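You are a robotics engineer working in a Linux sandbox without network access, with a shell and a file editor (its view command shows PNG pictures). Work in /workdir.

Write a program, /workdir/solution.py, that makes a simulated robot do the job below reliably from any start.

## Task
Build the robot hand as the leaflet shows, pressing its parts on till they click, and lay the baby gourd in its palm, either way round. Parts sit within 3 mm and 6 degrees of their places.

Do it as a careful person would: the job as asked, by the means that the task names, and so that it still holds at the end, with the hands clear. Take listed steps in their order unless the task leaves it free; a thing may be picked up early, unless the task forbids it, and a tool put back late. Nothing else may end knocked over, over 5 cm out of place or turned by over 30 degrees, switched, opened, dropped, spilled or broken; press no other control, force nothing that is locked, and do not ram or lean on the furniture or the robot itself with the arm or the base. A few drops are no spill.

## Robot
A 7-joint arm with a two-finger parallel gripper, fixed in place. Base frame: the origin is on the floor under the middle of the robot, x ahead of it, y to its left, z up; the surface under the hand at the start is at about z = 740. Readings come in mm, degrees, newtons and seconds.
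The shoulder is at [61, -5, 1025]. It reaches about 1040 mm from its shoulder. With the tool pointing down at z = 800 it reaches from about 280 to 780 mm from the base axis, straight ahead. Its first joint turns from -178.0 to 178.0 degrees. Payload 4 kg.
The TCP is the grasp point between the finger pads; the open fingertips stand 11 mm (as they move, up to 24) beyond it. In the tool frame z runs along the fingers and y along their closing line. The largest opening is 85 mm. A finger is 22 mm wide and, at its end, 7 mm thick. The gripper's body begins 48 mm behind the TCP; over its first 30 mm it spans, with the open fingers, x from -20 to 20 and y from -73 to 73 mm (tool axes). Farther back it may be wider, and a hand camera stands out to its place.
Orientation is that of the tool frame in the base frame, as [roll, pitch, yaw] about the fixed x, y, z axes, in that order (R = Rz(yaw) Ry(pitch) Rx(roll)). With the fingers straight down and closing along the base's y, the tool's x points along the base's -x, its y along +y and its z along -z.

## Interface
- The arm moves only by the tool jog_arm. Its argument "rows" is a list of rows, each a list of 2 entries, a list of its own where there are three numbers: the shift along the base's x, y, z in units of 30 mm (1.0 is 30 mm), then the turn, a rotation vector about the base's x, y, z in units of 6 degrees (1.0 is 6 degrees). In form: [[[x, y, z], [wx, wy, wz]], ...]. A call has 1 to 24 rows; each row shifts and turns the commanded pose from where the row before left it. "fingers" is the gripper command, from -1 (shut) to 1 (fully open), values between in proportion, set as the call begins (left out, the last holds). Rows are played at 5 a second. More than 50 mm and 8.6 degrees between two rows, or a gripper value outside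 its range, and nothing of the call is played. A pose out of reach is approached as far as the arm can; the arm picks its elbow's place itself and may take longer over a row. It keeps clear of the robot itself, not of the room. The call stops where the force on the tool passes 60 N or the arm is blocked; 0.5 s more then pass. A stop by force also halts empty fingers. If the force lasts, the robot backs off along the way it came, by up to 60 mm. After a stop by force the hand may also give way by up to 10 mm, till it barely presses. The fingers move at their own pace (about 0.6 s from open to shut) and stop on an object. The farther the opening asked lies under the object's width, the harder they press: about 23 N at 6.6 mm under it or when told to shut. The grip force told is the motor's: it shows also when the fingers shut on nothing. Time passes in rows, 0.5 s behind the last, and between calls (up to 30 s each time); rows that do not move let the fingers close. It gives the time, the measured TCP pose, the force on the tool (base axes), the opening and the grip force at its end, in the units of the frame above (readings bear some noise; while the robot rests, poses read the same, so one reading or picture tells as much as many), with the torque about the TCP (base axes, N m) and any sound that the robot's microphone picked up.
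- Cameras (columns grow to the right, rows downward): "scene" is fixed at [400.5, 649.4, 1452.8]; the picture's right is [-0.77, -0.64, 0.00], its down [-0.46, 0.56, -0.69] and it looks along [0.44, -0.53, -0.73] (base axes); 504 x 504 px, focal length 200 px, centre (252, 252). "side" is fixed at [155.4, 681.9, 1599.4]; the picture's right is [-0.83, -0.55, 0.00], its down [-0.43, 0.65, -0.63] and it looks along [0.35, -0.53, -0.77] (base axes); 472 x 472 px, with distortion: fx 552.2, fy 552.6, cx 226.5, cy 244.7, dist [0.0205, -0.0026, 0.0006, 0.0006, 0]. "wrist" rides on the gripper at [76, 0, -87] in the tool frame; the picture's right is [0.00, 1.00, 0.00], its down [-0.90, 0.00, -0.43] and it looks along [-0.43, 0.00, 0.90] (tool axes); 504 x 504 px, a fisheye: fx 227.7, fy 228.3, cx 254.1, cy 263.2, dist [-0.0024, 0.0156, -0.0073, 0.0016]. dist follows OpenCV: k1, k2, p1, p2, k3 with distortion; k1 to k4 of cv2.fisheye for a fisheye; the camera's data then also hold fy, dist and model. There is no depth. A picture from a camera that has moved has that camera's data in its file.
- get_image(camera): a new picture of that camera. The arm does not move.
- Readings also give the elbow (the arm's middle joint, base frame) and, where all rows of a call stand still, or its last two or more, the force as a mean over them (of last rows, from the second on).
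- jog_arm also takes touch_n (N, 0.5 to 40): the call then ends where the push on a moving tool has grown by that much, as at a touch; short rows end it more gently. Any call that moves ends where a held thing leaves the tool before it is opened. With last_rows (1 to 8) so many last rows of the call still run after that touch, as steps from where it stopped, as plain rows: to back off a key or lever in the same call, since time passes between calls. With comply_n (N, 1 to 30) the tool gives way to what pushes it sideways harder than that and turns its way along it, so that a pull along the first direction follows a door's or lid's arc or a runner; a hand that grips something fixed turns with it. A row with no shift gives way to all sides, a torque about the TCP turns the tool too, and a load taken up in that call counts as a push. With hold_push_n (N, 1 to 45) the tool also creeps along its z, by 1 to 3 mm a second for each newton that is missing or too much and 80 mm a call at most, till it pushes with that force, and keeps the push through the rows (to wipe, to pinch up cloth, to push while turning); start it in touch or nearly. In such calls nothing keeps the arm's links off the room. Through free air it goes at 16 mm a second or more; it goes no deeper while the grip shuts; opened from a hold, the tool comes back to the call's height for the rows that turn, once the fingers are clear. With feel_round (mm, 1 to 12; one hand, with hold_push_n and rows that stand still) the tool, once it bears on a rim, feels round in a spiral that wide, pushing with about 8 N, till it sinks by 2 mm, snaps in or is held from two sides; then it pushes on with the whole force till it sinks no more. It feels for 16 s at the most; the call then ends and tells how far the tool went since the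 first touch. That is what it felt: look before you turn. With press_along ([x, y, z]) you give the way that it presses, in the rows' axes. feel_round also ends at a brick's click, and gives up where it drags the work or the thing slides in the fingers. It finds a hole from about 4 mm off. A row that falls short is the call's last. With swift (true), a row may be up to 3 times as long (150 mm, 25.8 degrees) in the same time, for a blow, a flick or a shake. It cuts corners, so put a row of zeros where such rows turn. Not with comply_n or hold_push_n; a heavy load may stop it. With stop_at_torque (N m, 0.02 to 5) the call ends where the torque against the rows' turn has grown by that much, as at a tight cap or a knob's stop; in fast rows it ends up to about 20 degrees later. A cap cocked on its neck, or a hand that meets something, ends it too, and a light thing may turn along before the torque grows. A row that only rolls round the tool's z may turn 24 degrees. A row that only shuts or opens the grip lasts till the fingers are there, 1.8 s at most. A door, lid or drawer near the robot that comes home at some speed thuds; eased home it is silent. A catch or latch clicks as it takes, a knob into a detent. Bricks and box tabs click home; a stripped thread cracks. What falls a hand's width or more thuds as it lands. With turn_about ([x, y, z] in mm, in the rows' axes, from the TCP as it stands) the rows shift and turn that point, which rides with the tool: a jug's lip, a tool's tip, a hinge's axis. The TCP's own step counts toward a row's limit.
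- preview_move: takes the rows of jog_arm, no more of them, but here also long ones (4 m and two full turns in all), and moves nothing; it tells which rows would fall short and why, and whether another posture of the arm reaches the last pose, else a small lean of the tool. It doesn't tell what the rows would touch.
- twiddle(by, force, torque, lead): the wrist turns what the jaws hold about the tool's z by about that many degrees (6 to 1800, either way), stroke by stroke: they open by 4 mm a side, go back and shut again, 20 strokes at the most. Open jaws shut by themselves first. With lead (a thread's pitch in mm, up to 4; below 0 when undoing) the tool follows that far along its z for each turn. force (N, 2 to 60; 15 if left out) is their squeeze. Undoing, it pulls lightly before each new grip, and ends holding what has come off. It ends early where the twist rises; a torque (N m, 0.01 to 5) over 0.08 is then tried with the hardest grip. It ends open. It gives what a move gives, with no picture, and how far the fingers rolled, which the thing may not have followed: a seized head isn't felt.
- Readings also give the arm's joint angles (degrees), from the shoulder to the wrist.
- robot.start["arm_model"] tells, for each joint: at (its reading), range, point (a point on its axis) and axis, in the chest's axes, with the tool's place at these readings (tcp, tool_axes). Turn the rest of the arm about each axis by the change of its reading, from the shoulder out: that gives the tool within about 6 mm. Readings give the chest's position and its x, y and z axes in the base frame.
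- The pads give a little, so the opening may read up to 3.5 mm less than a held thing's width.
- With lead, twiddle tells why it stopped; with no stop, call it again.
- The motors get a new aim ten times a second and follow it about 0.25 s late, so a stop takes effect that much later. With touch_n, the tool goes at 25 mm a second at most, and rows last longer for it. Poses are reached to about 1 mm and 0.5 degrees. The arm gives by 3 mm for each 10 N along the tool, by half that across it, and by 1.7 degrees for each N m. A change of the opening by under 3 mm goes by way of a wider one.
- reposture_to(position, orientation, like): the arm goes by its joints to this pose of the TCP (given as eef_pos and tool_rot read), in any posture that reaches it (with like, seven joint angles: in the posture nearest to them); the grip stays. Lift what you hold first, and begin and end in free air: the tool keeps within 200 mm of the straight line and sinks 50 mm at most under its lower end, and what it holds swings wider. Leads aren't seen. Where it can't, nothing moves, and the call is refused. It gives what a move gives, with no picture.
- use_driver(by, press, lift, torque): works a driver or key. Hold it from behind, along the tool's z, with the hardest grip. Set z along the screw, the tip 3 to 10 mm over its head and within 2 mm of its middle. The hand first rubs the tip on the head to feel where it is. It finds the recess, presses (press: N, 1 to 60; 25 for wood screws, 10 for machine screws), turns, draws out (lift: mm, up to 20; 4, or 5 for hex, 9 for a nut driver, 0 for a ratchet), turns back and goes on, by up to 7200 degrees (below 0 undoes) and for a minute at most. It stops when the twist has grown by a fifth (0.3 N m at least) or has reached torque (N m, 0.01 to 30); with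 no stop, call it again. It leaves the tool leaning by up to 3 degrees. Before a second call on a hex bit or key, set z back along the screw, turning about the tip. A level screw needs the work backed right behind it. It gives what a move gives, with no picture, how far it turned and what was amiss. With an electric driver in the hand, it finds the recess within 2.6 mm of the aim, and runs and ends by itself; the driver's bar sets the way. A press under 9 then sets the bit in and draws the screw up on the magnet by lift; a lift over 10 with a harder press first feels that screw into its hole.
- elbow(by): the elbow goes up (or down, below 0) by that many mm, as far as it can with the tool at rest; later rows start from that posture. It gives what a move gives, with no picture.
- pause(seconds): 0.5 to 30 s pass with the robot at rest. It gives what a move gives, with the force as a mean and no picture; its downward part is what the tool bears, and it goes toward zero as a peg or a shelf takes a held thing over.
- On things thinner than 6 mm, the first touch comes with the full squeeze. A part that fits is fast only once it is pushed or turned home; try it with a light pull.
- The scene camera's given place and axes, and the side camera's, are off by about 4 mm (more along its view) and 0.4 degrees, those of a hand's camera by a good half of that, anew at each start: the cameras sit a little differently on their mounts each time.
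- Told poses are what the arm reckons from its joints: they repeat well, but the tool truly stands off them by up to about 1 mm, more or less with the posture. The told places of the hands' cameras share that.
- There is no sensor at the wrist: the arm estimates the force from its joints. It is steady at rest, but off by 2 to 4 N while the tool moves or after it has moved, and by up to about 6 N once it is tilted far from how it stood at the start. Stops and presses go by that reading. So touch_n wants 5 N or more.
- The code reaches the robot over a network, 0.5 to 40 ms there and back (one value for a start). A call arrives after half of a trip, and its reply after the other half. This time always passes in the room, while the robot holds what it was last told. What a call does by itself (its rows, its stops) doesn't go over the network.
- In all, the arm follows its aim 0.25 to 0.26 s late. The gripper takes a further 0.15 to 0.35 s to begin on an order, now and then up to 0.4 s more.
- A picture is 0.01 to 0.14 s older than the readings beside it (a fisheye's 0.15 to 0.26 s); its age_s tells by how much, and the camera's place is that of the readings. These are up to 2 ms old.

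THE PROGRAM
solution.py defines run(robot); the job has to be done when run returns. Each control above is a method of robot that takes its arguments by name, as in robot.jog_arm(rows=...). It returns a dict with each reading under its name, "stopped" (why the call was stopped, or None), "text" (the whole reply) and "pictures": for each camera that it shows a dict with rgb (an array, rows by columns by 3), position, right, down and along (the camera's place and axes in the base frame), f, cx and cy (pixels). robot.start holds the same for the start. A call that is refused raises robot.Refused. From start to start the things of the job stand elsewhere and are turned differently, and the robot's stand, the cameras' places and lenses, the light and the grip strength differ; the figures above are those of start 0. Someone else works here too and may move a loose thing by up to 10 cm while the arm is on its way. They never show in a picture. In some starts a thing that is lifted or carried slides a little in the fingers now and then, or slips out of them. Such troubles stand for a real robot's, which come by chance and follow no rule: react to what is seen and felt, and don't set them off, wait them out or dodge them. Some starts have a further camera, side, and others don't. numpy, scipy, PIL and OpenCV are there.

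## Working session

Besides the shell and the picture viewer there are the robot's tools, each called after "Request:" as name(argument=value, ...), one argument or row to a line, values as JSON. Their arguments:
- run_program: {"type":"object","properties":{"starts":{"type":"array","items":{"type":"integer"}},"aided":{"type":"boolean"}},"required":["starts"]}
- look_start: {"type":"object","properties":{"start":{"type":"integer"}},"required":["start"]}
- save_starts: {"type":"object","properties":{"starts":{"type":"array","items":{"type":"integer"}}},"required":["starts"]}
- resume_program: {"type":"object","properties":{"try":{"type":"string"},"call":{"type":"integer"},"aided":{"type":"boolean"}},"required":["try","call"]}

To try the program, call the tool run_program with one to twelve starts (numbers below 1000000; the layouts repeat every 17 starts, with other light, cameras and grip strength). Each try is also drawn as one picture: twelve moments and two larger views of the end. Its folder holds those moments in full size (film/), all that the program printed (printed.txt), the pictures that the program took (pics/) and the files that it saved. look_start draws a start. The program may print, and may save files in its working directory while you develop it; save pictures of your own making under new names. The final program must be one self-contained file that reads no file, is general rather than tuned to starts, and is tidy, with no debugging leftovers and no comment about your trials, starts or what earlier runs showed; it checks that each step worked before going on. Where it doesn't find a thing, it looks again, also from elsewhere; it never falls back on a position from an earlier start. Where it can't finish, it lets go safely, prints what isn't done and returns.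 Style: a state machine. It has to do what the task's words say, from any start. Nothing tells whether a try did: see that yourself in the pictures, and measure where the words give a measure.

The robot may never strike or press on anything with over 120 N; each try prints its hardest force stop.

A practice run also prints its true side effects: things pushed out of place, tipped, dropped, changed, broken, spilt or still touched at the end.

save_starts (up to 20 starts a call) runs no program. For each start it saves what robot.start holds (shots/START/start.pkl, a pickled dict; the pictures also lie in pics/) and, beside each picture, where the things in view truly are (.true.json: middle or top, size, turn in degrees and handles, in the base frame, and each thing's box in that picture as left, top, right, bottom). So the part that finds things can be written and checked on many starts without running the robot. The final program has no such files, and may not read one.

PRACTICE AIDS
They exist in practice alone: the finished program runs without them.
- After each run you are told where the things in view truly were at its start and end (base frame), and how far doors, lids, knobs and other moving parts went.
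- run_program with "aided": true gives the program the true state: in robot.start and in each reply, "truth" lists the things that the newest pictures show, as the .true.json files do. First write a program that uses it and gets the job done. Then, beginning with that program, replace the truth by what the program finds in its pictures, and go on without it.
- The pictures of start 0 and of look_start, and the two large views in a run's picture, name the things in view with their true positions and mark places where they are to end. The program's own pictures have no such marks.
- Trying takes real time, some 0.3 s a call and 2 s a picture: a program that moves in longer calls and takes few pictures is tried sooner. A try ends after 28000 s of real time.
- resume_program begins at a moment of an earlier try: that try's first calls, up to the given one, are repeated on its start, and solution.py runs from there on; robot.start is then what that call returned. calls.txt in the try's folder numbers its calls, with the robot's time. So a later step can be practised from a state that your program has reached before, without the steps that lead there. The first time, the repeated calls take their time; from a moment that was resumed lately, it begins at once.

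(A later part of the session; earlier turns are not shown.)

```bash
cd /workdir && wc -l src/*.py && cat src/10_geometry.py src/20_shape.py src/25_kit.py src/30_gripper.py
```

```text
   91 src/10_geometry.py
  150 src/20_shape.py
  168 src/25_kit.py
   54 src/30_gripper.py
  104 src/40_view.py
   70 src/50_edges.py
  101 src/55_room.py
  276 src/60_recognise.py
   88 src/70_reach.py
   87 src/72_arm.py
  172 src/75_plan.py
  299 src/80_job.py
 1660 total
import itertools
from collections import Counter, namedtuple
from functools import lru_cache

import cv2
import numpy as np
from scipy import ndimage
from scipy.spatial import ConvexHull
from scipy.spatial.transform import Rotation

TABLE_Z = 740.0
PLANK_Z = TABLE_Z + 9.0
UP = np.array([0.0, 0.0, 1.0])


# ---------------------------------------------------------------------------
# Poses (4 x 4 matrices; mm and degrees)
# ---------------------------------------------------------------------------

def unit(v):
    v = np.asarray(v, float)
    return v / (np.linalg.norm(v, axis=-1, keepdims=True) + 1e-12)


def wrap(angle):
    return (angle + 180.0) % 360.0 - 180.0


def shift(*xyz):
    pose = np.eye(4)
    pose[:3, 3] = np.hstack(xyz)
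    return pose


def turn(*rotvec):
    pose = np.eye(4)
    pose[:3, :3] = cv2.Rodrigues(np.radians(np.hstack(rotvec).astype(float)))[0]
    return pose


def yawed(angle):
    return turn(0, 0, angle)


def frame(y_axis, z_axis, origin=(0, 0, 0)):
    """The pose with this y axis, and its z axis as near to the given one as can be."""
    y = unit(y_axis)
    x = unit(np.cross(y, z_axis))
    pose = shift(origin)
    pose[:3, :3] = np.column_stack([x, y, np.cross(x, y)])
    return pose


def inverse(pose):
    result = np.eye(4)
    result[:3, :3] = pose[:3, :3].T
    result[:3, 3] = -pose[:3, 3] @ pose[:3, :3]
    return result


def apply(pose, points):
    return np.asarray(points, float) @ pose[:3, :3].T + pose[:3, 3]


def turn_between(a, b):
    """The rotation vector, in base axes, that takes pose a to pose b."""
    return Rotation.from_matrix(b[:3, :3] @ a[:3, :3].T).as_rotvec(degrees=True)


def nudged(pose, step, pivot):
    """The pose turned by step[3:] about a point, then shifted by step[:3]."""
    return shift(pivot + step[:3]) @ turn(step[3:]) @ shift(-pivot) @ pose


def gap(a, b):
    """Distance and angle between two poses."""
    return np.linalg.norm(a[:3, 3] - b[:3, 3]), np.linalg.norm(turn_between(a, b))


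def angle_between(a, b):
    return np.degrees(np.arccos(np.clip(unit(a) @ unit(b), -1, 1)))


def bearing(v):
    return np.degrees(np.arctan2(v[1], v[0]))


def tilt_of(pose):
    return angle_between(pose[:3, 2], UP)


# ---------------------------------------------------------------------------
# Shapes: unions of convex solids, with flat marks on them
# ---------------------------------------------------------------------------

def rectangle(half_x, half_y, z, x=0.0, y=0.0):
    return [(x + i * half_x, y + j * half_y, z) for i, j in ((-1, -1), (1, -1), (1, 1), (-1, 1))]


def box(half_x, half_y, low, high, x=0.0, y=0.0):
    return rectangle(half_x, half_y, low, x, y) + rectangle(half_x, half_y, high, x, y)


def prism(half_x, profile):
    return [(x, y, z) for x in (-half_x, half_x) for y, z in profile]


def ring(count):
    angles = (np.arange(count) + 0.5) * 2 * np.pi / count
    return np.column_stack([np.cos(angles), np.sin(angles)])


def along_edge(a, b, spacing):
    count = max(1, round(np.linalg.norm(b - a) / spacing))
    return a + np.outer((np.arange(count) + 0.5) / count, b - a), np.linalg.norm(b - a) / count


def over_face(corners, normal, spacing):
    """Evenly spread points of a flat convex polygon, and the area that each stands for."""
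    centre = corners.mean(0)
    u = unit(np.cross(normal, np.eye(3)[np.argmin(abs(normal))]))
    axes = np.array([u, np.cross(normal, u)])
    flat = (corners - centre) @ axes.T
    outline = ConvexHull(flat)
    ticks = [along_edge(np.array([low]), np.array([high]), spacing)[0][:, 0]
             for low, high in zip(flat.min(0), flat.max(0))]
    cells = np.array(list(itertools.product(*ticks)))
    cells = cells[(cells @ outline.equations[:, :2].T + outline.equations[:, 2] < 0).all(1)]
    points = centre + cells @ axes if len(cells) else centre[None]
    return points, outline.volume / len(points)


class Solid:
    """A convex body. A round one shows only its outline, a sharp one all its edges."""

    def __init__(self, corners, colour=None, round_=False):
        self.corners = np.array(corners, float)
        self.colour, self.round = colour, round_
        planes = ConvexHull(self.corners).equations
        self.planes = planes[np.unique(planes.round(4) + 0.0, axis=0, return_index=True)[1]]
        self.on_plane = abs(self.heights(self.corners)) < 1e-5

    def heights(self, points):
        return points @ self.planes[:, :3].T + self.planes[:, 3]

    def outside(self, points):
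        """About how far outside the points are; below 0 within."""
        return self.heights(points).max(-1)

    def faces(self):
        return [(self.corners[on], plane[:3]) for on, plane in zip(self.on_plane.T, self.planes)]

    def edges(self):
        shared = self.on_plane.T.astype(int) @ self.on_plane
        for i, j in zip(*np.nonzero(np.triu(shared == 2, 1))):
            a, b = self.corners[self.on_plane[:, i] & self.on_plane[:, j]]
            yield a, b, self.planes[i, :3], self.planes[j, :3]

    def hides(self, points, eye):
        start = self.heights(points) + 0.05
        rate = self.heights(eye) - start + 1e-9
        crossing = -start / rate
        enter = np.where(rate < 0, crossing, 0).max(1)
        leave = np.where(rate > 0, crossing, 1).min(1)
        return enter < leave


class Shape:
    """What a thing looks like: points on its edges and on its faces, in its own frame.

    A mark is (corners in order, outward normal, colour).
    """

    def __init__(self, solids, marks=(), spacing=3.0):
        self.solids = solids
        self.corners = np.vstack([s.corners for s in solids])
        self.centre = (self.corners.min(0) + self.corners.max(0)) / 2
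        self.half_size = np.ptp(self.corners, axis=0) / 2
        self.radius = np.linalg.norm(self.corners - self.centre, axis=1).max()
        marks = [(np.array(c, float), unit(n), colour) for c, n, colour in marks]
        self._sample_edges(marks, spacing)
        self._sample_faces(marks, spacing)

    def _exposed(self, points, own, margin):
        keep = np.ones(len(points), bool)
        for solid in self.solids:
            if solid is not own:
                keep &= solid.outside(points) > margin
        return points[keep]

    def _is_seam(self, point, normals, own):
        """Whether a face runs on, flush or nearly, into that of another solid."""
        return any((solid.planes[abs(solid.heights(point)) < 0.01, :3] @ normals.T > 0.9).any()
                   for solid in self.solids if solid is not own and solid.outside(point) < 0.01)

    def _sample_edges(self, marks, spacing):
        edges = [(*edge, not s.round, s) for s in self.solids for edge in s.edges()]
        edges += [(a, b, normal, normal, True, None) for corners, normal, _ in marks
                  for a, b in zip(corners, np.roll(corners, 1, 0))]
        rows = []
        for a, b, left, right, sharp, solid in edges:
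            points, length = along_edge(a, b, spacing)
            if solid and self._is_seam((a + b) / 2, np.array([left, right]), solid):
                continue
            rows += [np.hstack([p, unit(b - a) * length, left, right, sharp])
                     for p in self._exposed(points, solid, -0.05)]
        rows = np.array(rows)
        self.edge_points, self.edge_spans = rows[:, 0:3], rows[:, 3:6]
        self.edge_left, self.edge_right = rows[:, 6:9], rows[:, 9:12]
        self.edge_sharp = rows[:, 12] > 0

    def _sample_faces(self, marks, spacing):
        rows, colours = [], []
        for solid in self.solids:
            for corners, normal in solid.faces():
                points, area = over_face(corners, normal, spacing)
                points = self._exposed(points, solid, 0.01)
                rows += [np.hstack([p, normal * area]) for p in points]
                colours += [solid.colour] * len(points)
        rows = np.array(rows)
        self.skin, self.skin_areas = rows[:, :3], rows[:, 3:]
        self.skin_colours = np.array(colours, object)
        for corners, normal, colour in marks:
            patch = Solid(np.vstack([corners - normal, corners + normal]))
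            self.skin_colours[patch.outside(self.skin) < 0] = colour

    def distance(self, points, limit):
        """About how near the nearest of the points comes, up to a limit."""
        near = points[(abs(points - self.centre) < self.half_size + limit).all(1)]
        return min(limit, *(solid.outside(near).min() for solid in self.solids)) if len(near) else limit

    def visible_edges(self, eye):
        sight = eye - self.edge_points
        left = (sight * self.edge_left).sum(1) > 0
        right = (sight * self.edge_right).sum(1) > 0
        seen = np.flatnonzero(np.where(self.edge_sharp, left | right, left ^ right))
        for solid in self.solids if len(self.solids) > 1 else ():
            seen = seen[~solid.hides(self.edge_points[seen], eye)]
        return seen


# ---------------------------------------------------------------------------
# The kit. A part's frame has its origin in the middle of its underside and, once
# the part is mounted, the axes of the stand: x across the palm, y toward the fingers.
# ---------------------------------------------------------------------------

HALF_DEPTH, FOOT_HEIGHT, PEG_HEIGHT = 11.6, 8.0, 6.6
PLATE_TOP, PALM_TOP = 15.5, 52.0
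PALM_MIDDLE = (0.0, 22.0)
FINGER_PEGS, THUMB_PEG = [(-44.0, 70.0), (0.0, 70.0), (44.0, 70.0)], (-22.0, -26.0)


def face_mark(half_x, side, low, high, colour):
    """A patch on a front or back face; low and high are its (distance from the middle, height)."""
    corners = [(x * half_x, side * y, z) for x, (y, z) in ((-1, low), (1, low), (1, high), (-1, high))]
    return corners, (0, side * (high[1] - low[1]), low[0] - high[0]), colour


THUMB_STRIPES = [face_mark(11.5, side, (12.1, 1), (12.1, 7), "orange") for side in (-1, 1)]


def link_shape(half_x, height, lean, colour, hub_colour, marks=()):
    knee, top = rectangle(half_x, HALF_DEPTH, FOOT_HEIGHT), rectangle(half_x, HALF_DEPTH, height, y=lean)
    solids = [Solid(box(half_x, HALF_DEPTH, 0, FOOT_HEIGHT), colour), Solid(knee + top, colour),
              Solid(box(half_x - 5.9, 4, height, height + PEG_HEIGHT, y=lean), "metal")]
    hubs = [([(side * (half_x + 0.5), lean / 2 + y, 15.3 + z) for y, z in 7.1 * ring(12)], (side, 0, 0), hub_colour)
            for side in (-1, 1)]
    socket = (rectangle(half_x - 5.1, 4.8, -0.1), -UP, "black")
    return Shape(solids, [*hubs, socket, *marks])


def upper_link_shape(half_x, way, hub_colour, marks=()):
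    sensor = face_mark(0.65 * half_x, way, (12.4, 9), (16.1, 20), "pale")
    return link_shape(half_x, 23, 5 * way, "grey", hub_colour, [sensor, *marks])


def tip_shape(half_x, way, marks=()):
    sections = [(0, 1.0, 11.85, 0, 0.45), (8, 1.0, 11.85, 0, 0.45), (19, 0.98, 11.4, 2.9, 0.55),
                (26, 0.82, 9.95, 5.9, 0.65), (30, 0.61, 7.6, 6.6, 0.75), (32, 0.28, 3.4, 5.0, 0.75)]
    circle = ring(16) / abs(ring(16)).max()
    corners = [(x * width * half_x, y * half_y + way * lean, z) for z, width, half_y, lean, power in sections
               for x, y in np.sign(circle) * abs(circle) ** power]
    sensor = face_mark(0.64 * half_x, way, (13.4, 9), (15.2, 21), "pale")
    return Shape([Solid(corners, "black", round_=True)], [sensor, *marks])


def board_shape():
    chips = [(rectangle(4, 4, 3.0, 25 * i, 9 * j), UP, "black") for i in (-1, 1) for j in (-1, 1)]
    return Shape([Solid(box(35.4, 17.3, 0, 2.4), "green"), Solid(box(9, 9, 2.4, 17.2), "metal")], chips)


def cover_shape():
    return Shape([Solid(box(35.4, 17.4, 0, 4), "metal"), Solid(box(41.9, 22.8, 4, 7.7), "metal"),
                  Solid(box(22.6, 4.7, 7.7, 16.6), "metal")], spacing=4.0)


def pad_shape():
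    return Shape([Solid(prism(37.9, [(0, 0), (side * 21.9, 0), (side * 21.9, 22.2), (0, 13.5)]), "pale")
                  for side in (-1, 1)], spacing=4.0)


def gourd_shape():
    """The origin is its centre of mass, and the stem is at +x."""
    sections = [(-69, 8), (-65, 16.6), (-56, 24.3), (-40, 26.2), (-15, 25.7), (10, 24.3),
                (35, 22), (58, 22.6), (70, 18.9), (78, 9.5), (82, 4)]
    return Shape([Solid([(x, *(radius * p)) for x, radius in sections[first:last] for p in ring(12)], "green", True)
                  for first, last in ((0, 7), (6, 11))], spacing=6.0)


def stand_shape():
    outline = [(-63.8, -18), (-50, -40.7), (36, -40.7), (63.8, 2), (63.8, 80), (59, 84.8), (-59, 84.8), (-63.8, 80)]
    solids = [Solid(box(79.7, 89.5, 0, PLATE_TOP), "grey"),
              Solid([(x, y, z) for x, y in outline for z in (PLATE_TOP, PALM_TOP + 0.4)], "grey"),
              Solid(box(29.2, 3.25, PLATE_TOP, 64.3, y=-80.75), "metal"),
              Solid(box(8.5, 4, PALM_TOP + 0.4, PALM_TOP + PEG_HEIGHT, *THUMB_PEG), "metal")]
    solids += [Solid(box(6, 4, PALM_TOP + 0.4, PALM_TOP + PEG_HEIGHT, *peg), "metal") for peg in FINGER_PEGS]
    solids += [Solid([(x, y, 39.3 + z) for x, z in radius * ring(16) for y in ends], "metal", round_=True)
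               for radius, ends in ((17.1, (-40.7, -64.7)), (22.7, (-64.7, -77.5)))]
    screws = [(-54, 33.5, 52.8), (-54, -8.4, 52.8), (54, 33.5, 52.8), (28, -28.5, 52.8),
              (-65, -76, 17.2), (65, -76, 17.2)]
    marks = [([(x + u, y + v, z) for u, v in 2.6 * ring(6)], UP, "metal") for x, y, z in screws]
    return Shape(solids, marks + [(rectangle(36, 18, PALM_TOP + 0.4, *PALM_MIDDLE), UP, "black")], spacing=6.0)


def leaflet_shape():
    """The leaflet on its prop. The origin is the middle of its lower edge; it leans back along x."""
    return Shape([Solid([(x, y, z) for y in (-210, 210) for x, z in ((0, 0), (152, 264), (188, 0))], "paper")],
                 spacing=14.0)


# Two opposite faces: the line across them, their distance, a point between them, how far
# past that point the fingertips may go (best first), and how much this grip is disliked.
Grip = namedtuple("Grip", "axis width point depths cost")


class Kind:
    """A sort of part. It is mounted in a grip of no cost, from its entry height above its seat."""

    def __init__(self, name, shape, grips=(), entry=0.0, reversible=False, clicks=True, sides=()):
        self.name, self.shape, self.grips, self.entry = name, shape, grips, entry
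        self.reversible, self.clicks = reversible, clicks
        self.rests = [np.eye(4), *sides]


def digit_kind(name, shape, width, lean):
    """A part of a finger or the thumb, whose top stands off its foot by lean along y."""
    slant, middle, depths = 2.8 * lean, (0, 0.3 * lean, 13), (8, 5, 2, -1)
    grips = [Grip((1, 0, 0), width, middle, depths, 0),
             Grip(turn(-slant, 0, 0)[:3, 1], 24, middle, depths, 0.5),
             Grip((0, 0, 1), 32, (0, 0.7 * lean, 16), depths, 4)]
    sides = [turn(0, 90, 0), turn(0, -90, 0), turn(slant + 90, 0, 0), turn(slant - 90, 0, 0)]
    return Kind(name, shape, grips, entry=11, reversible=lean == 0, sides=sides)


BOARD = Kind("driver board", board_shape(), entry=25, reversible=True,
             grips=[Grip((1, 0, 0), 18, (0, 0, 11), (6, 3, 0), 0), Grip((0, 1, 0), 18, (0, 0, 11), (6, 3, 0), 0.5)])
COVER = Kind("palm cover", cover_shape(), entry=7, reversible=True,
             grips=[Grip((0, 1, 0), 12, (0, 0, 13), (3, 0, -3, -6), 0), Grip((0, 1, 0), 46, (0, 0, 6), (3, 0), 2)])
PAD = Kind("palm pad", pad_shape(), entry=13, reversible=True, clicks=False,
           grips=[Grip((0, 1, 0), 44, (0, 0, 12), (7, 4, 1, -2), 0), Grip((1, 0, 0), 76, (0, 0, 8), (5, 2, -1), 3)])
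FINGER = [
    digit_kind("finger motor", link_shape(11.6, 24, 0, "black", "metal"), 24, 0),
    digit_kind("finger lower link", link_shape(11.6, 25, 4, "metal", "black"), 24, 4),
    digit_kind("finger upper link", upper_link_shape(11.6, -1, "metal"), 24, -5),
    digit_kind("finger tip", tip_shape(11.9, -1), 24, -4.3),
]
THUMB = [
    digit_kind("thumb motor", link_shape(14.7, 24, 0, "black", "orange", THUMB_STRIPES), 30, 0),
    digit_kind("thumb lower link", link_shape(14.7, 25, -4, "orange", "black"), 30, -4),
    digit_kind("thumb upper link", upper_link_shape(14.7, 1, "orange", THUMB_STRIPES), 30, 5),
    digit_kind("thumb tip", tip_shape(15.0, 1, THUMB_STRIPES), 30, 4.3),
]
GOURD = Kind("baby gourd", gourd_shape(), entry=70, clicks=False,
             grips=[Grip(turn(roll, 0, 0)[:3, 1], 50 - x / 8, (x, 0, 0), (5,), 0)
                    for roll in (-30, 0, 30) for x in (-21, -14, 0, 14, 21)])
KINDS = [BOARD, COVER, PAD, *FINGER, *THUMB, GOURD]
STAND, LEAFLET = Kind("stand", stand_shape()), Kind("leaflet", leaflet_shape())
PLANK_TOP = Shape([Solid(box(155, 105, -0.1, 0), "pale")], spacing=12.0)


def assembly_order():
    """The leaflet's steps: each kind with its seat in the stand's frame."""
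    steps = [(BOARD, shift(PALM_MIDDLE, 30.5)), (COVER, shift(PALM_MIDDLE, 48)), (PAD, shift(PALM_MIDDLE, 56))]
    for finger, thumb, outward, z in zip(FINGER, THUMB, (0, 0, 4, -1), (52, 76, 101, 124)):
        steps += [(thumb, shift(THUMB_PEG[0], THUMB_PEG[1] - outward, z))]
        steps += [(finger, shift(x, y + outward, z)) for x, y in FINGER_PEGS]
    return steps + [(GOURD, shift(PALM_MIDDLE, 96))]


class Thing:
    """Something at a pose. Merits tell how well each kind explained the pictures of it."""

    def __init__(self, kind, pose, merits=None):
        self.kind, self.pose, self.merits = kind, pose, merits or {}
        self.inspected = False

    @property
    def centre(self):
        return apply(self.pose, self.kind.shape.centre)

    @property
    def upright(self):
        return tilt_of(self.pose) < (8 if self.kind is GOURD else 3.5)

    @property
    def corners(self):
        return apply(self.pose, self.kind.shape.corners)


# ---------------------------------------------------------------------------
# The gripper, in the tool frame
# ---------------------------------------------------------------------------

FULL_OPENING = 85.0
CAMERA_MOUNT = frame([-0.9027, 0, -0.4302], [-0.4302, 0, 0.9027], [75.7, 0, -86.5])


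def barrel(radius, low, high):
    return [(*(radius * p), z) for p in ring(12) for z in (low, high)]


PALM_SOLID = Solid(rectangle(22, 30, -62) + barrel(40, -80, -145))
WRIST_SOLIDS = [
    Solid(barrel(49, -140, -360)),
    Solid(box(20, 17, -76, -130, x=82) + box(10, 17, -115, -145, x=40)),
    Solid(box(24, 50, -132, -205, x=58)),
    Solid(box(14, 20, -100, -150, x=-48)),
]


def tip_reach(opening):
    """How far beyond the TCP the fingertips stand; they swing on links."""
    return np.sqrt(57.15 ** 2 - (opening / 2 - 6.5) ** 2) - 33.4


@lru_cache(maxsize=None)
def finger_solids(opening):
    h, t = opening / 2, tip_reach(opening)
    profiles = [
        (11.0, [(h, t), (h + 7, t), (h + 8, t - 38), (h, t - 38)]),
        (14.0, [(h + 3, t - 34), (h + 14, t - 34), (h + 31, t - 47), (h + 31, t - 58), (h, t - 50)]),
        (19.5, [(h + 1, t - 40), (h + 13, t - 44), (22, -80), (4, -70)]),
        (14.0, [(h + 19, t - 50), (h + 31, t - 52), (72, -84), (66, -95), (46, -90)]),
    ]
    return [Solid(prism(half_x, [(side * y, z) for y, z in profile]))
            for half_x, profile in profiles for side in (-1, 1)]


def outer_points(solids, spacing):
    return np.vstack([points for solid in solids for points in (
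        solid.corners, *(along_edge(a, b, spacing)[0] for a, b, _, _ in solid.edges()),
        *(over_face(corners, normal, spacing)[0] for corners, normal in solid.faces()))])


BODY_POINTS = outer_points([PALM_SOLID, *WRIST_SOLIDS], 22.0)


@lru_cache(maxsize=None)
def gripper_points(opening):
    solids = finger_solids(opening)
    return np.vstack([outer_points(solids[:2], 6.0), outer_points(solids[2:], 12.0), BODY_POINTS])
```

```bash
cd /workdir && cat src/40_view.py src/50_edges.py src/55_room.py
```

```text
# ---------------------------------------------------------------------------
# Pictures
# ---------------------------------------------------------------------------

def lookup(image, pixels):
    """Bilinear samples of an image at an array of (column, row) places."""
    grid = np.ascontiguousarray(pixels, np.float32).reshape(len(pixels), -1, 2)
    values = cv2.remap(image, grid, None, cv2.INTER_LINEAR)
    return values.reshape(pixels.shape[:-1] + image.shape[2:])


def ramp(value, start, end):
    return np.clip((value - start) / (end - start), 0, 1)


def log_colours(tones):
    """Brightness, red over green and green over blue, as logarithms."""
    red, green, blue = np.moveaxis(np.log(tones + 8), -1, 0)
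    return np.stack([green, red - green, green - blue], -1)


TABLE_HUE = np.array([0.35, 0.76])
TABLE, WOOD, BLACK, GREY, LIGHT, ORANGE, GREEN = range(7)


def colour_classes(colours):
    """Shares of the seven classes above, from log colours relative to the table's."""
    greyness = np.maximum(colours[..., 2] / -0.6, 0)
    redness = colours[..., 1] + 0.25 * greyness
    shade = colours[..., 0] - 0.5 * greyness
    orange, green = ramp(redness, 0.08, 0.18), ramp(redness, -0.08, -0.18)
    plain = 1 - orange - green
    dark, black = plain * ramp(shade, -0.55, -0.8), plain * ramp(shade, -1.0, -1.3)
    light = (plain - dark) * ramp(greyness, 0.68, 0.85)
    wood = (plain - dark - light) * ramp(greyness, 0.2, 0.36)
    return np.stack([plain - dark - light - wood, wood, black, dark - black, light, orange, green], -1)


class View:
    """One picture with its camera. A wrist picture also knows the tool's pose and opening."""

    def __init__(self, picture, tool=None, opening=None, mount=CAMERA_MOUNT):
        self.rgb = np.asarray(picture["rgb"])
        self.focal = np.array([picture["f"], picture.get("fy", picture["f"])])
        self.middle = np.array([picture["cx"], picture["cy"]]) - 0.5
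        self.fisheye = picture.get("model") == "fisheye"
        self.dist = np.array(picture.get("dist", np.zeros(4)), float)
        self.tool, self.opening = tool, opening
        if tool is None:
            self.pose = frame(picture["down"], picture["along"], picture["position"])
        else:
            self.pose = tool @ mount
        self.tones = cv2.GaussianBlur(self.rgb.astype(np.float32), None, 0.7)
        self.usable = self._usable_pixels()
        self.table_colour = self._table_colour()

    @property
    def eye(self):
        return self.pose[:3, 3]

    def remount(self, mount):
        self.pose = self.tool @ mount

    def project(self, points):
        local = (points - self.eye) @ self.pose[:3, :3]
        across = np.hypot(local[..., 0], local[..., 1]) + 1e-9
        k = self.dist
        if self.fisheye:
            r = np.arctan2(across, local[..., 2])
            s = np.minimum(r * r, 2.0)
            r = r * (1 + s * (k[0] + s * (k[1] + s * (k[2] + s * k[3]))))
        else:
            r = across / np.maximum(local[..., 2], 1.0)
            s = np.minimum(r * r, 2.0)
            r = r * (1 + s * (k[0] + s * k[1]))
        return local[..., :2] * (r / across)[..., None] * self.focal + self.middle

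    def shows(self, points):
        return lookup(self.usable, self.project(points)) > 254

    def classes(self, points):
        """The colour classes seen at the points; all zero where the picture doesn't show them."""
        pixels = self.project(points)
        colours = log_colours(lookup(self.tones, pixels)) - self.table_colour
        return colour_classes(colours) * (lookup(self.usable, pixels) > 254)[..., None]

    def _table_colour(self):
        colours = log_colours(self.tones[::4, ::4][self.usable[::4, ::4] > 0])
        table = colours[(abs(colours[:, 1:] - TABLE_HUE) < (0.1, 0.16)).all(1)]
        return np.median(table, 0) if len(table) > 50 else np.float32([np.median(colours[:, 0]), *TABLE_HUE])

    def _usable_pixels(self):
        mask = np.full(self.rgb.shape[:2], 255, np.uint8)
        if self.fisheye:
            rows, columns = np.indices(mask.shape)
            mask[np.hypot(columns - self.middle[0], rows - self.middle[1]) > 1.09 * self.focal[0]] = 0
        if self.tool is not None:
            for solid in finger_solids(round(self.opening)) + [PALM_SOLID]:
                rim = np.vstack([np.linspace(a, b, 5) for a, b, _, _ in solid.edges()])
                pixels = self.project(apply(self.tool, rim)).round().astype(np.int32)
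                cv2.fillConvexPoly(mask, cv2.convexHull(pixels), 0)
        return cv2.erode(mask, np.ones((9, 9), np.uint8), borderValue=0)


# ---------------------------------------------------------------------------
# Fitting a shape to the edges in pictures
# ---------------------------------------------------------------------------

ALL_STEPS = np.eye(6)
FLAT_STEPS = ALL_STEPS[:, [0, 1, 5]]


class EdgeMatch:
    """For each visible edge point of a shape, the nearest clear edge in one view."""

    def __init__(self, view, shape, pose, reach, blockers=()):
        seen = shape.visible_edges(apply(inverse(pose), view.eye))
        points = apply(pose, shape.edge_points[seen])
        spans = shape.edge_spans[seen] @ pose[:3, :3].T
        pixels = view.project(points[:, None] + np.vstack([np.zeros(3), np.eye(3)]))
        rates, pixels = pixels[:, 1:] - pixels[:, :1], pixels[:, 0]
        along = np.einsum("ni,nij->nj", spans, rates)
        across = unit(along[:, ::-1] * (1, -1))
        shown = lookup(view.usable, pixels) > 254
        for solid, solid_pose in blockers:
            back = inverse(solid_pose)
            shown &= ~solid.hides(apply(back, points), apply(back, view.eye))

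        self.points = points
        self.lengths = np.linalg.norm(along, axis=1) * shown
        self.pulls = np.einsum("nij,nj->ni", rates, across)
        self.reach = max(1.0, reach * view.focal[0] / np.linalg.norm(points.mean(0) - view.eye))
        self.offsets, self.clarity = self._search(view, pixels, along, across)
        self.found = pixels + across * self.offsets[:, None]

    def _search(self, view, pixels, along, across):
        half = int(1.5 * self.reach) + 3
        line = pixels[:, None] + np.arange(-half, half + 1)[:, None] * across[:, None]
        tones = sum(lookup(view.tones, line + along[:, None] * s) for s in (-0.33, 0, 0.33)) / 3
        slope = np.linalg.norm(tones[:, 2:] - tones[:, :-2], axis=2)
        before, here, after = slope[:, :-2], slope[:, 1:-1], slope[:, 2:]
        bend = np.maximum(2 * here - before - after, 1e-3)
        offsets = np.arange(2 - half, half - 1) + np.clip((after - before) / (2 * bend), -0.5, 0.5)
        contrast = here / (5.0 + 0.09 * tones[:, 2:-2].mean(2))
        clarity = np.where((here >= before) & (here >= after), contrast ** 2 / (1 + contrast ** 2), 0)
        merit = clarity * contrast ** 0.3 * np.exp(-0.5 * (offsets / self.reach) ** 2)
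        best = np.arange(len(pixels)), merit.argmax(1)
        return offsets[best], clarity[best]

    def weights(self):
        return self.lengths * self.clarity ** 2 / (1 + (self.offsets / (0.5 * self.reach)) ** 2)

    def jacobian(self, pivot):
        """Change of the offsets for a shift and a turn of the shape about the pivot."""
        return np.hstack([self.pulls, np.radians(np.cross(self.points - pivot, self.pulls))])

    def support(self):
        """The length of edge, in pixels, that the picture bears out."""
        return (self.lengths * self.clarity * np.exp(-0.5 * (self.offsets / 0.8) ** 2)).sum()


def fit_edges(views, shape, pose, reaches=(3, 2, 1.2, 0.8, 0.6), freedom=ALL_STEPS, blockers=()):
    """Moves a shape onto the pictures' edges. The columns of freedom are the steps allowed."""
    for reach in reaches:
        pivot = apply(pose, shape.centre)
        matches = [EdgeMatch(view, shape, pose, reach, blockers) for view in views]
        rows = np.vstack([m.jacobian(pivot) for m in matches]) @ freedom
        weighted = rows.T * np.hstack([m.weights() for m in matches])
        damping = freedom.T @ np.diag([1, 1, 1, 0.1, 0.1, 0.1]) @ freedom
        step = np.linalg.solve(weighted @ rows + damping, weighted @ np.hstack([m.offsets for m in matches]))
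        pose = nudged(pose, freedom @ step, pivot)
    return pose


# ---------------------------------------------------------------------------
# What is known of the table and the things on it
# ---------------------------------------------------------------------------

class Grid:
    """A level square of points round a centre."""

    def __init__(self, centre, half, cell):
        self.cell, self.size = cell, 2 * int(half / cell) + 1
        self.corner = np.asarray(centre[:2], float) - cell * (self.size // 2)

    def points(self, z):
        columns, rows = np.meshgrid(np.arange(self.size), np.arange(self.size))
        return np.dstack([self.place(np.dstack([columns, rows])), np.full(rows.shape, z)])

    def place(self, cells):
        return self.corner + self.cell * np.asarray(cells)

    def cells(self, points):
        return np.rint((points[..., :2] - self.corner) / self.cell).astype(np.int32)

    def disc(self, diameter):
        return cv2.getStructuringElement(cv2.MORPH_ELLIPSE, (2 * int(diameter / self.cell / 2) + 1,) * 2)

    def footprint(self, points, margin=0.0):
        mask = np.zeros((self.size, self.size), np.uint8)
        cv2.fillConvexPoly(mask, cv2.convexHull(self.cells(points)), 1)
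        return cv2.dilate(mask, self.disc(2 * margin)) > 0

    def regions(self, mask, width):
        """The places of each connected part of a mask that is so wide or wider, largest first."""
        labels, count = ndimage.label(cv2.morphologyEx(mask.astype(np.uint8), cv2.MORPH_OPEN, self.disc(width)))
        found = [self.place(np.argwhere(labels == label)[:, ::-1]) for label in range(1, count + 1)]
        return sorted(found, key=len, reverse=True)


class Outline:
    """A convex area of the table."""

    def __init__(self, places):
        hull = ConvexHull(places)
        self.corners, self.lines = places[hull.vertices], hull.equations

    def outside(self, points):
        return (points[..., :2] @ self.lines[:, :2].T + self.lines[:, 2]).max(-1)


def blended_classes(views, points):
    """The colour classes at the points over all views, the nearer ones counting more."""
    total = sum(view.classes(points) * (300 / np.linalg.norm(points - view.eye, axis=-1, keepdims=True)) ** 2
                for view in views)
    return total / (total.sum(-1, keepdims=True) + 1e-6)


class Room:
    def __init__(self):
        self.table, self.planks = None, []
        self.stand, self.leaflet = None, None
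        self.loose, self.mounted = [], []

    @property
    def things(self):
        return [thing for thing in (self.stand, self.leaflet) if thing] + self.mounted + self.loose

    def ground(self, points):
        heights = np.full(points.shape[:-1], TABLE_Z)
        for plank in self.planks:
            heights[plank.outside(points) < 0] = PLANK_Z
        return heights

    def is_even(self, points):
        return np.ptp(self.ground(points)) == 0

    def lowered(self, shape, pose):
        """The pose moved up or down till the shape touches the table or a plank."""
        points = apply(pose, shape.edge_points)
        return shift(0, 0, (self.ground(points) - points[:, 2]).max()) @ pose

    def height_over_ground(self, points):
        low = points[points[:, 2] < points[:, 2].min() + PLANK_Z - TABLE_Z]
        return min([low[:, 2].min() - TABLE_Z]
                   + [np.maximum(low[:, 2] - PLANK_Z, plank.outside(low)).min() for plank in self.planks])

    def clearance(self, points, besides=None, limit=25.0):
        """How near the points come to the things, up to a limit."""
        low, high = points.min(0), points.max(0)
        for thing in self.things:
            shape, centre = thing.kind.shape, thing.centre
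            if thing is not besides and np.linalg.norm(centre - np.clip(centre, low, high)) < shape.radius + limit:
                limit = shape.distance(apply(inverse(thing.pose), points), limit)
        return limit

    def downhill(self, place, distance):
        """The way off a plank, if the place is within the distance of its edge."""
        for plank in self.planks:
            heights = plank.lines[:, :2] @ place[:2] + plank.lines[:, 2]
            if abs(heights.max()) < distance:
                return np.append(plank.lines[heights.argmax(), :2], 0)
        return None
```

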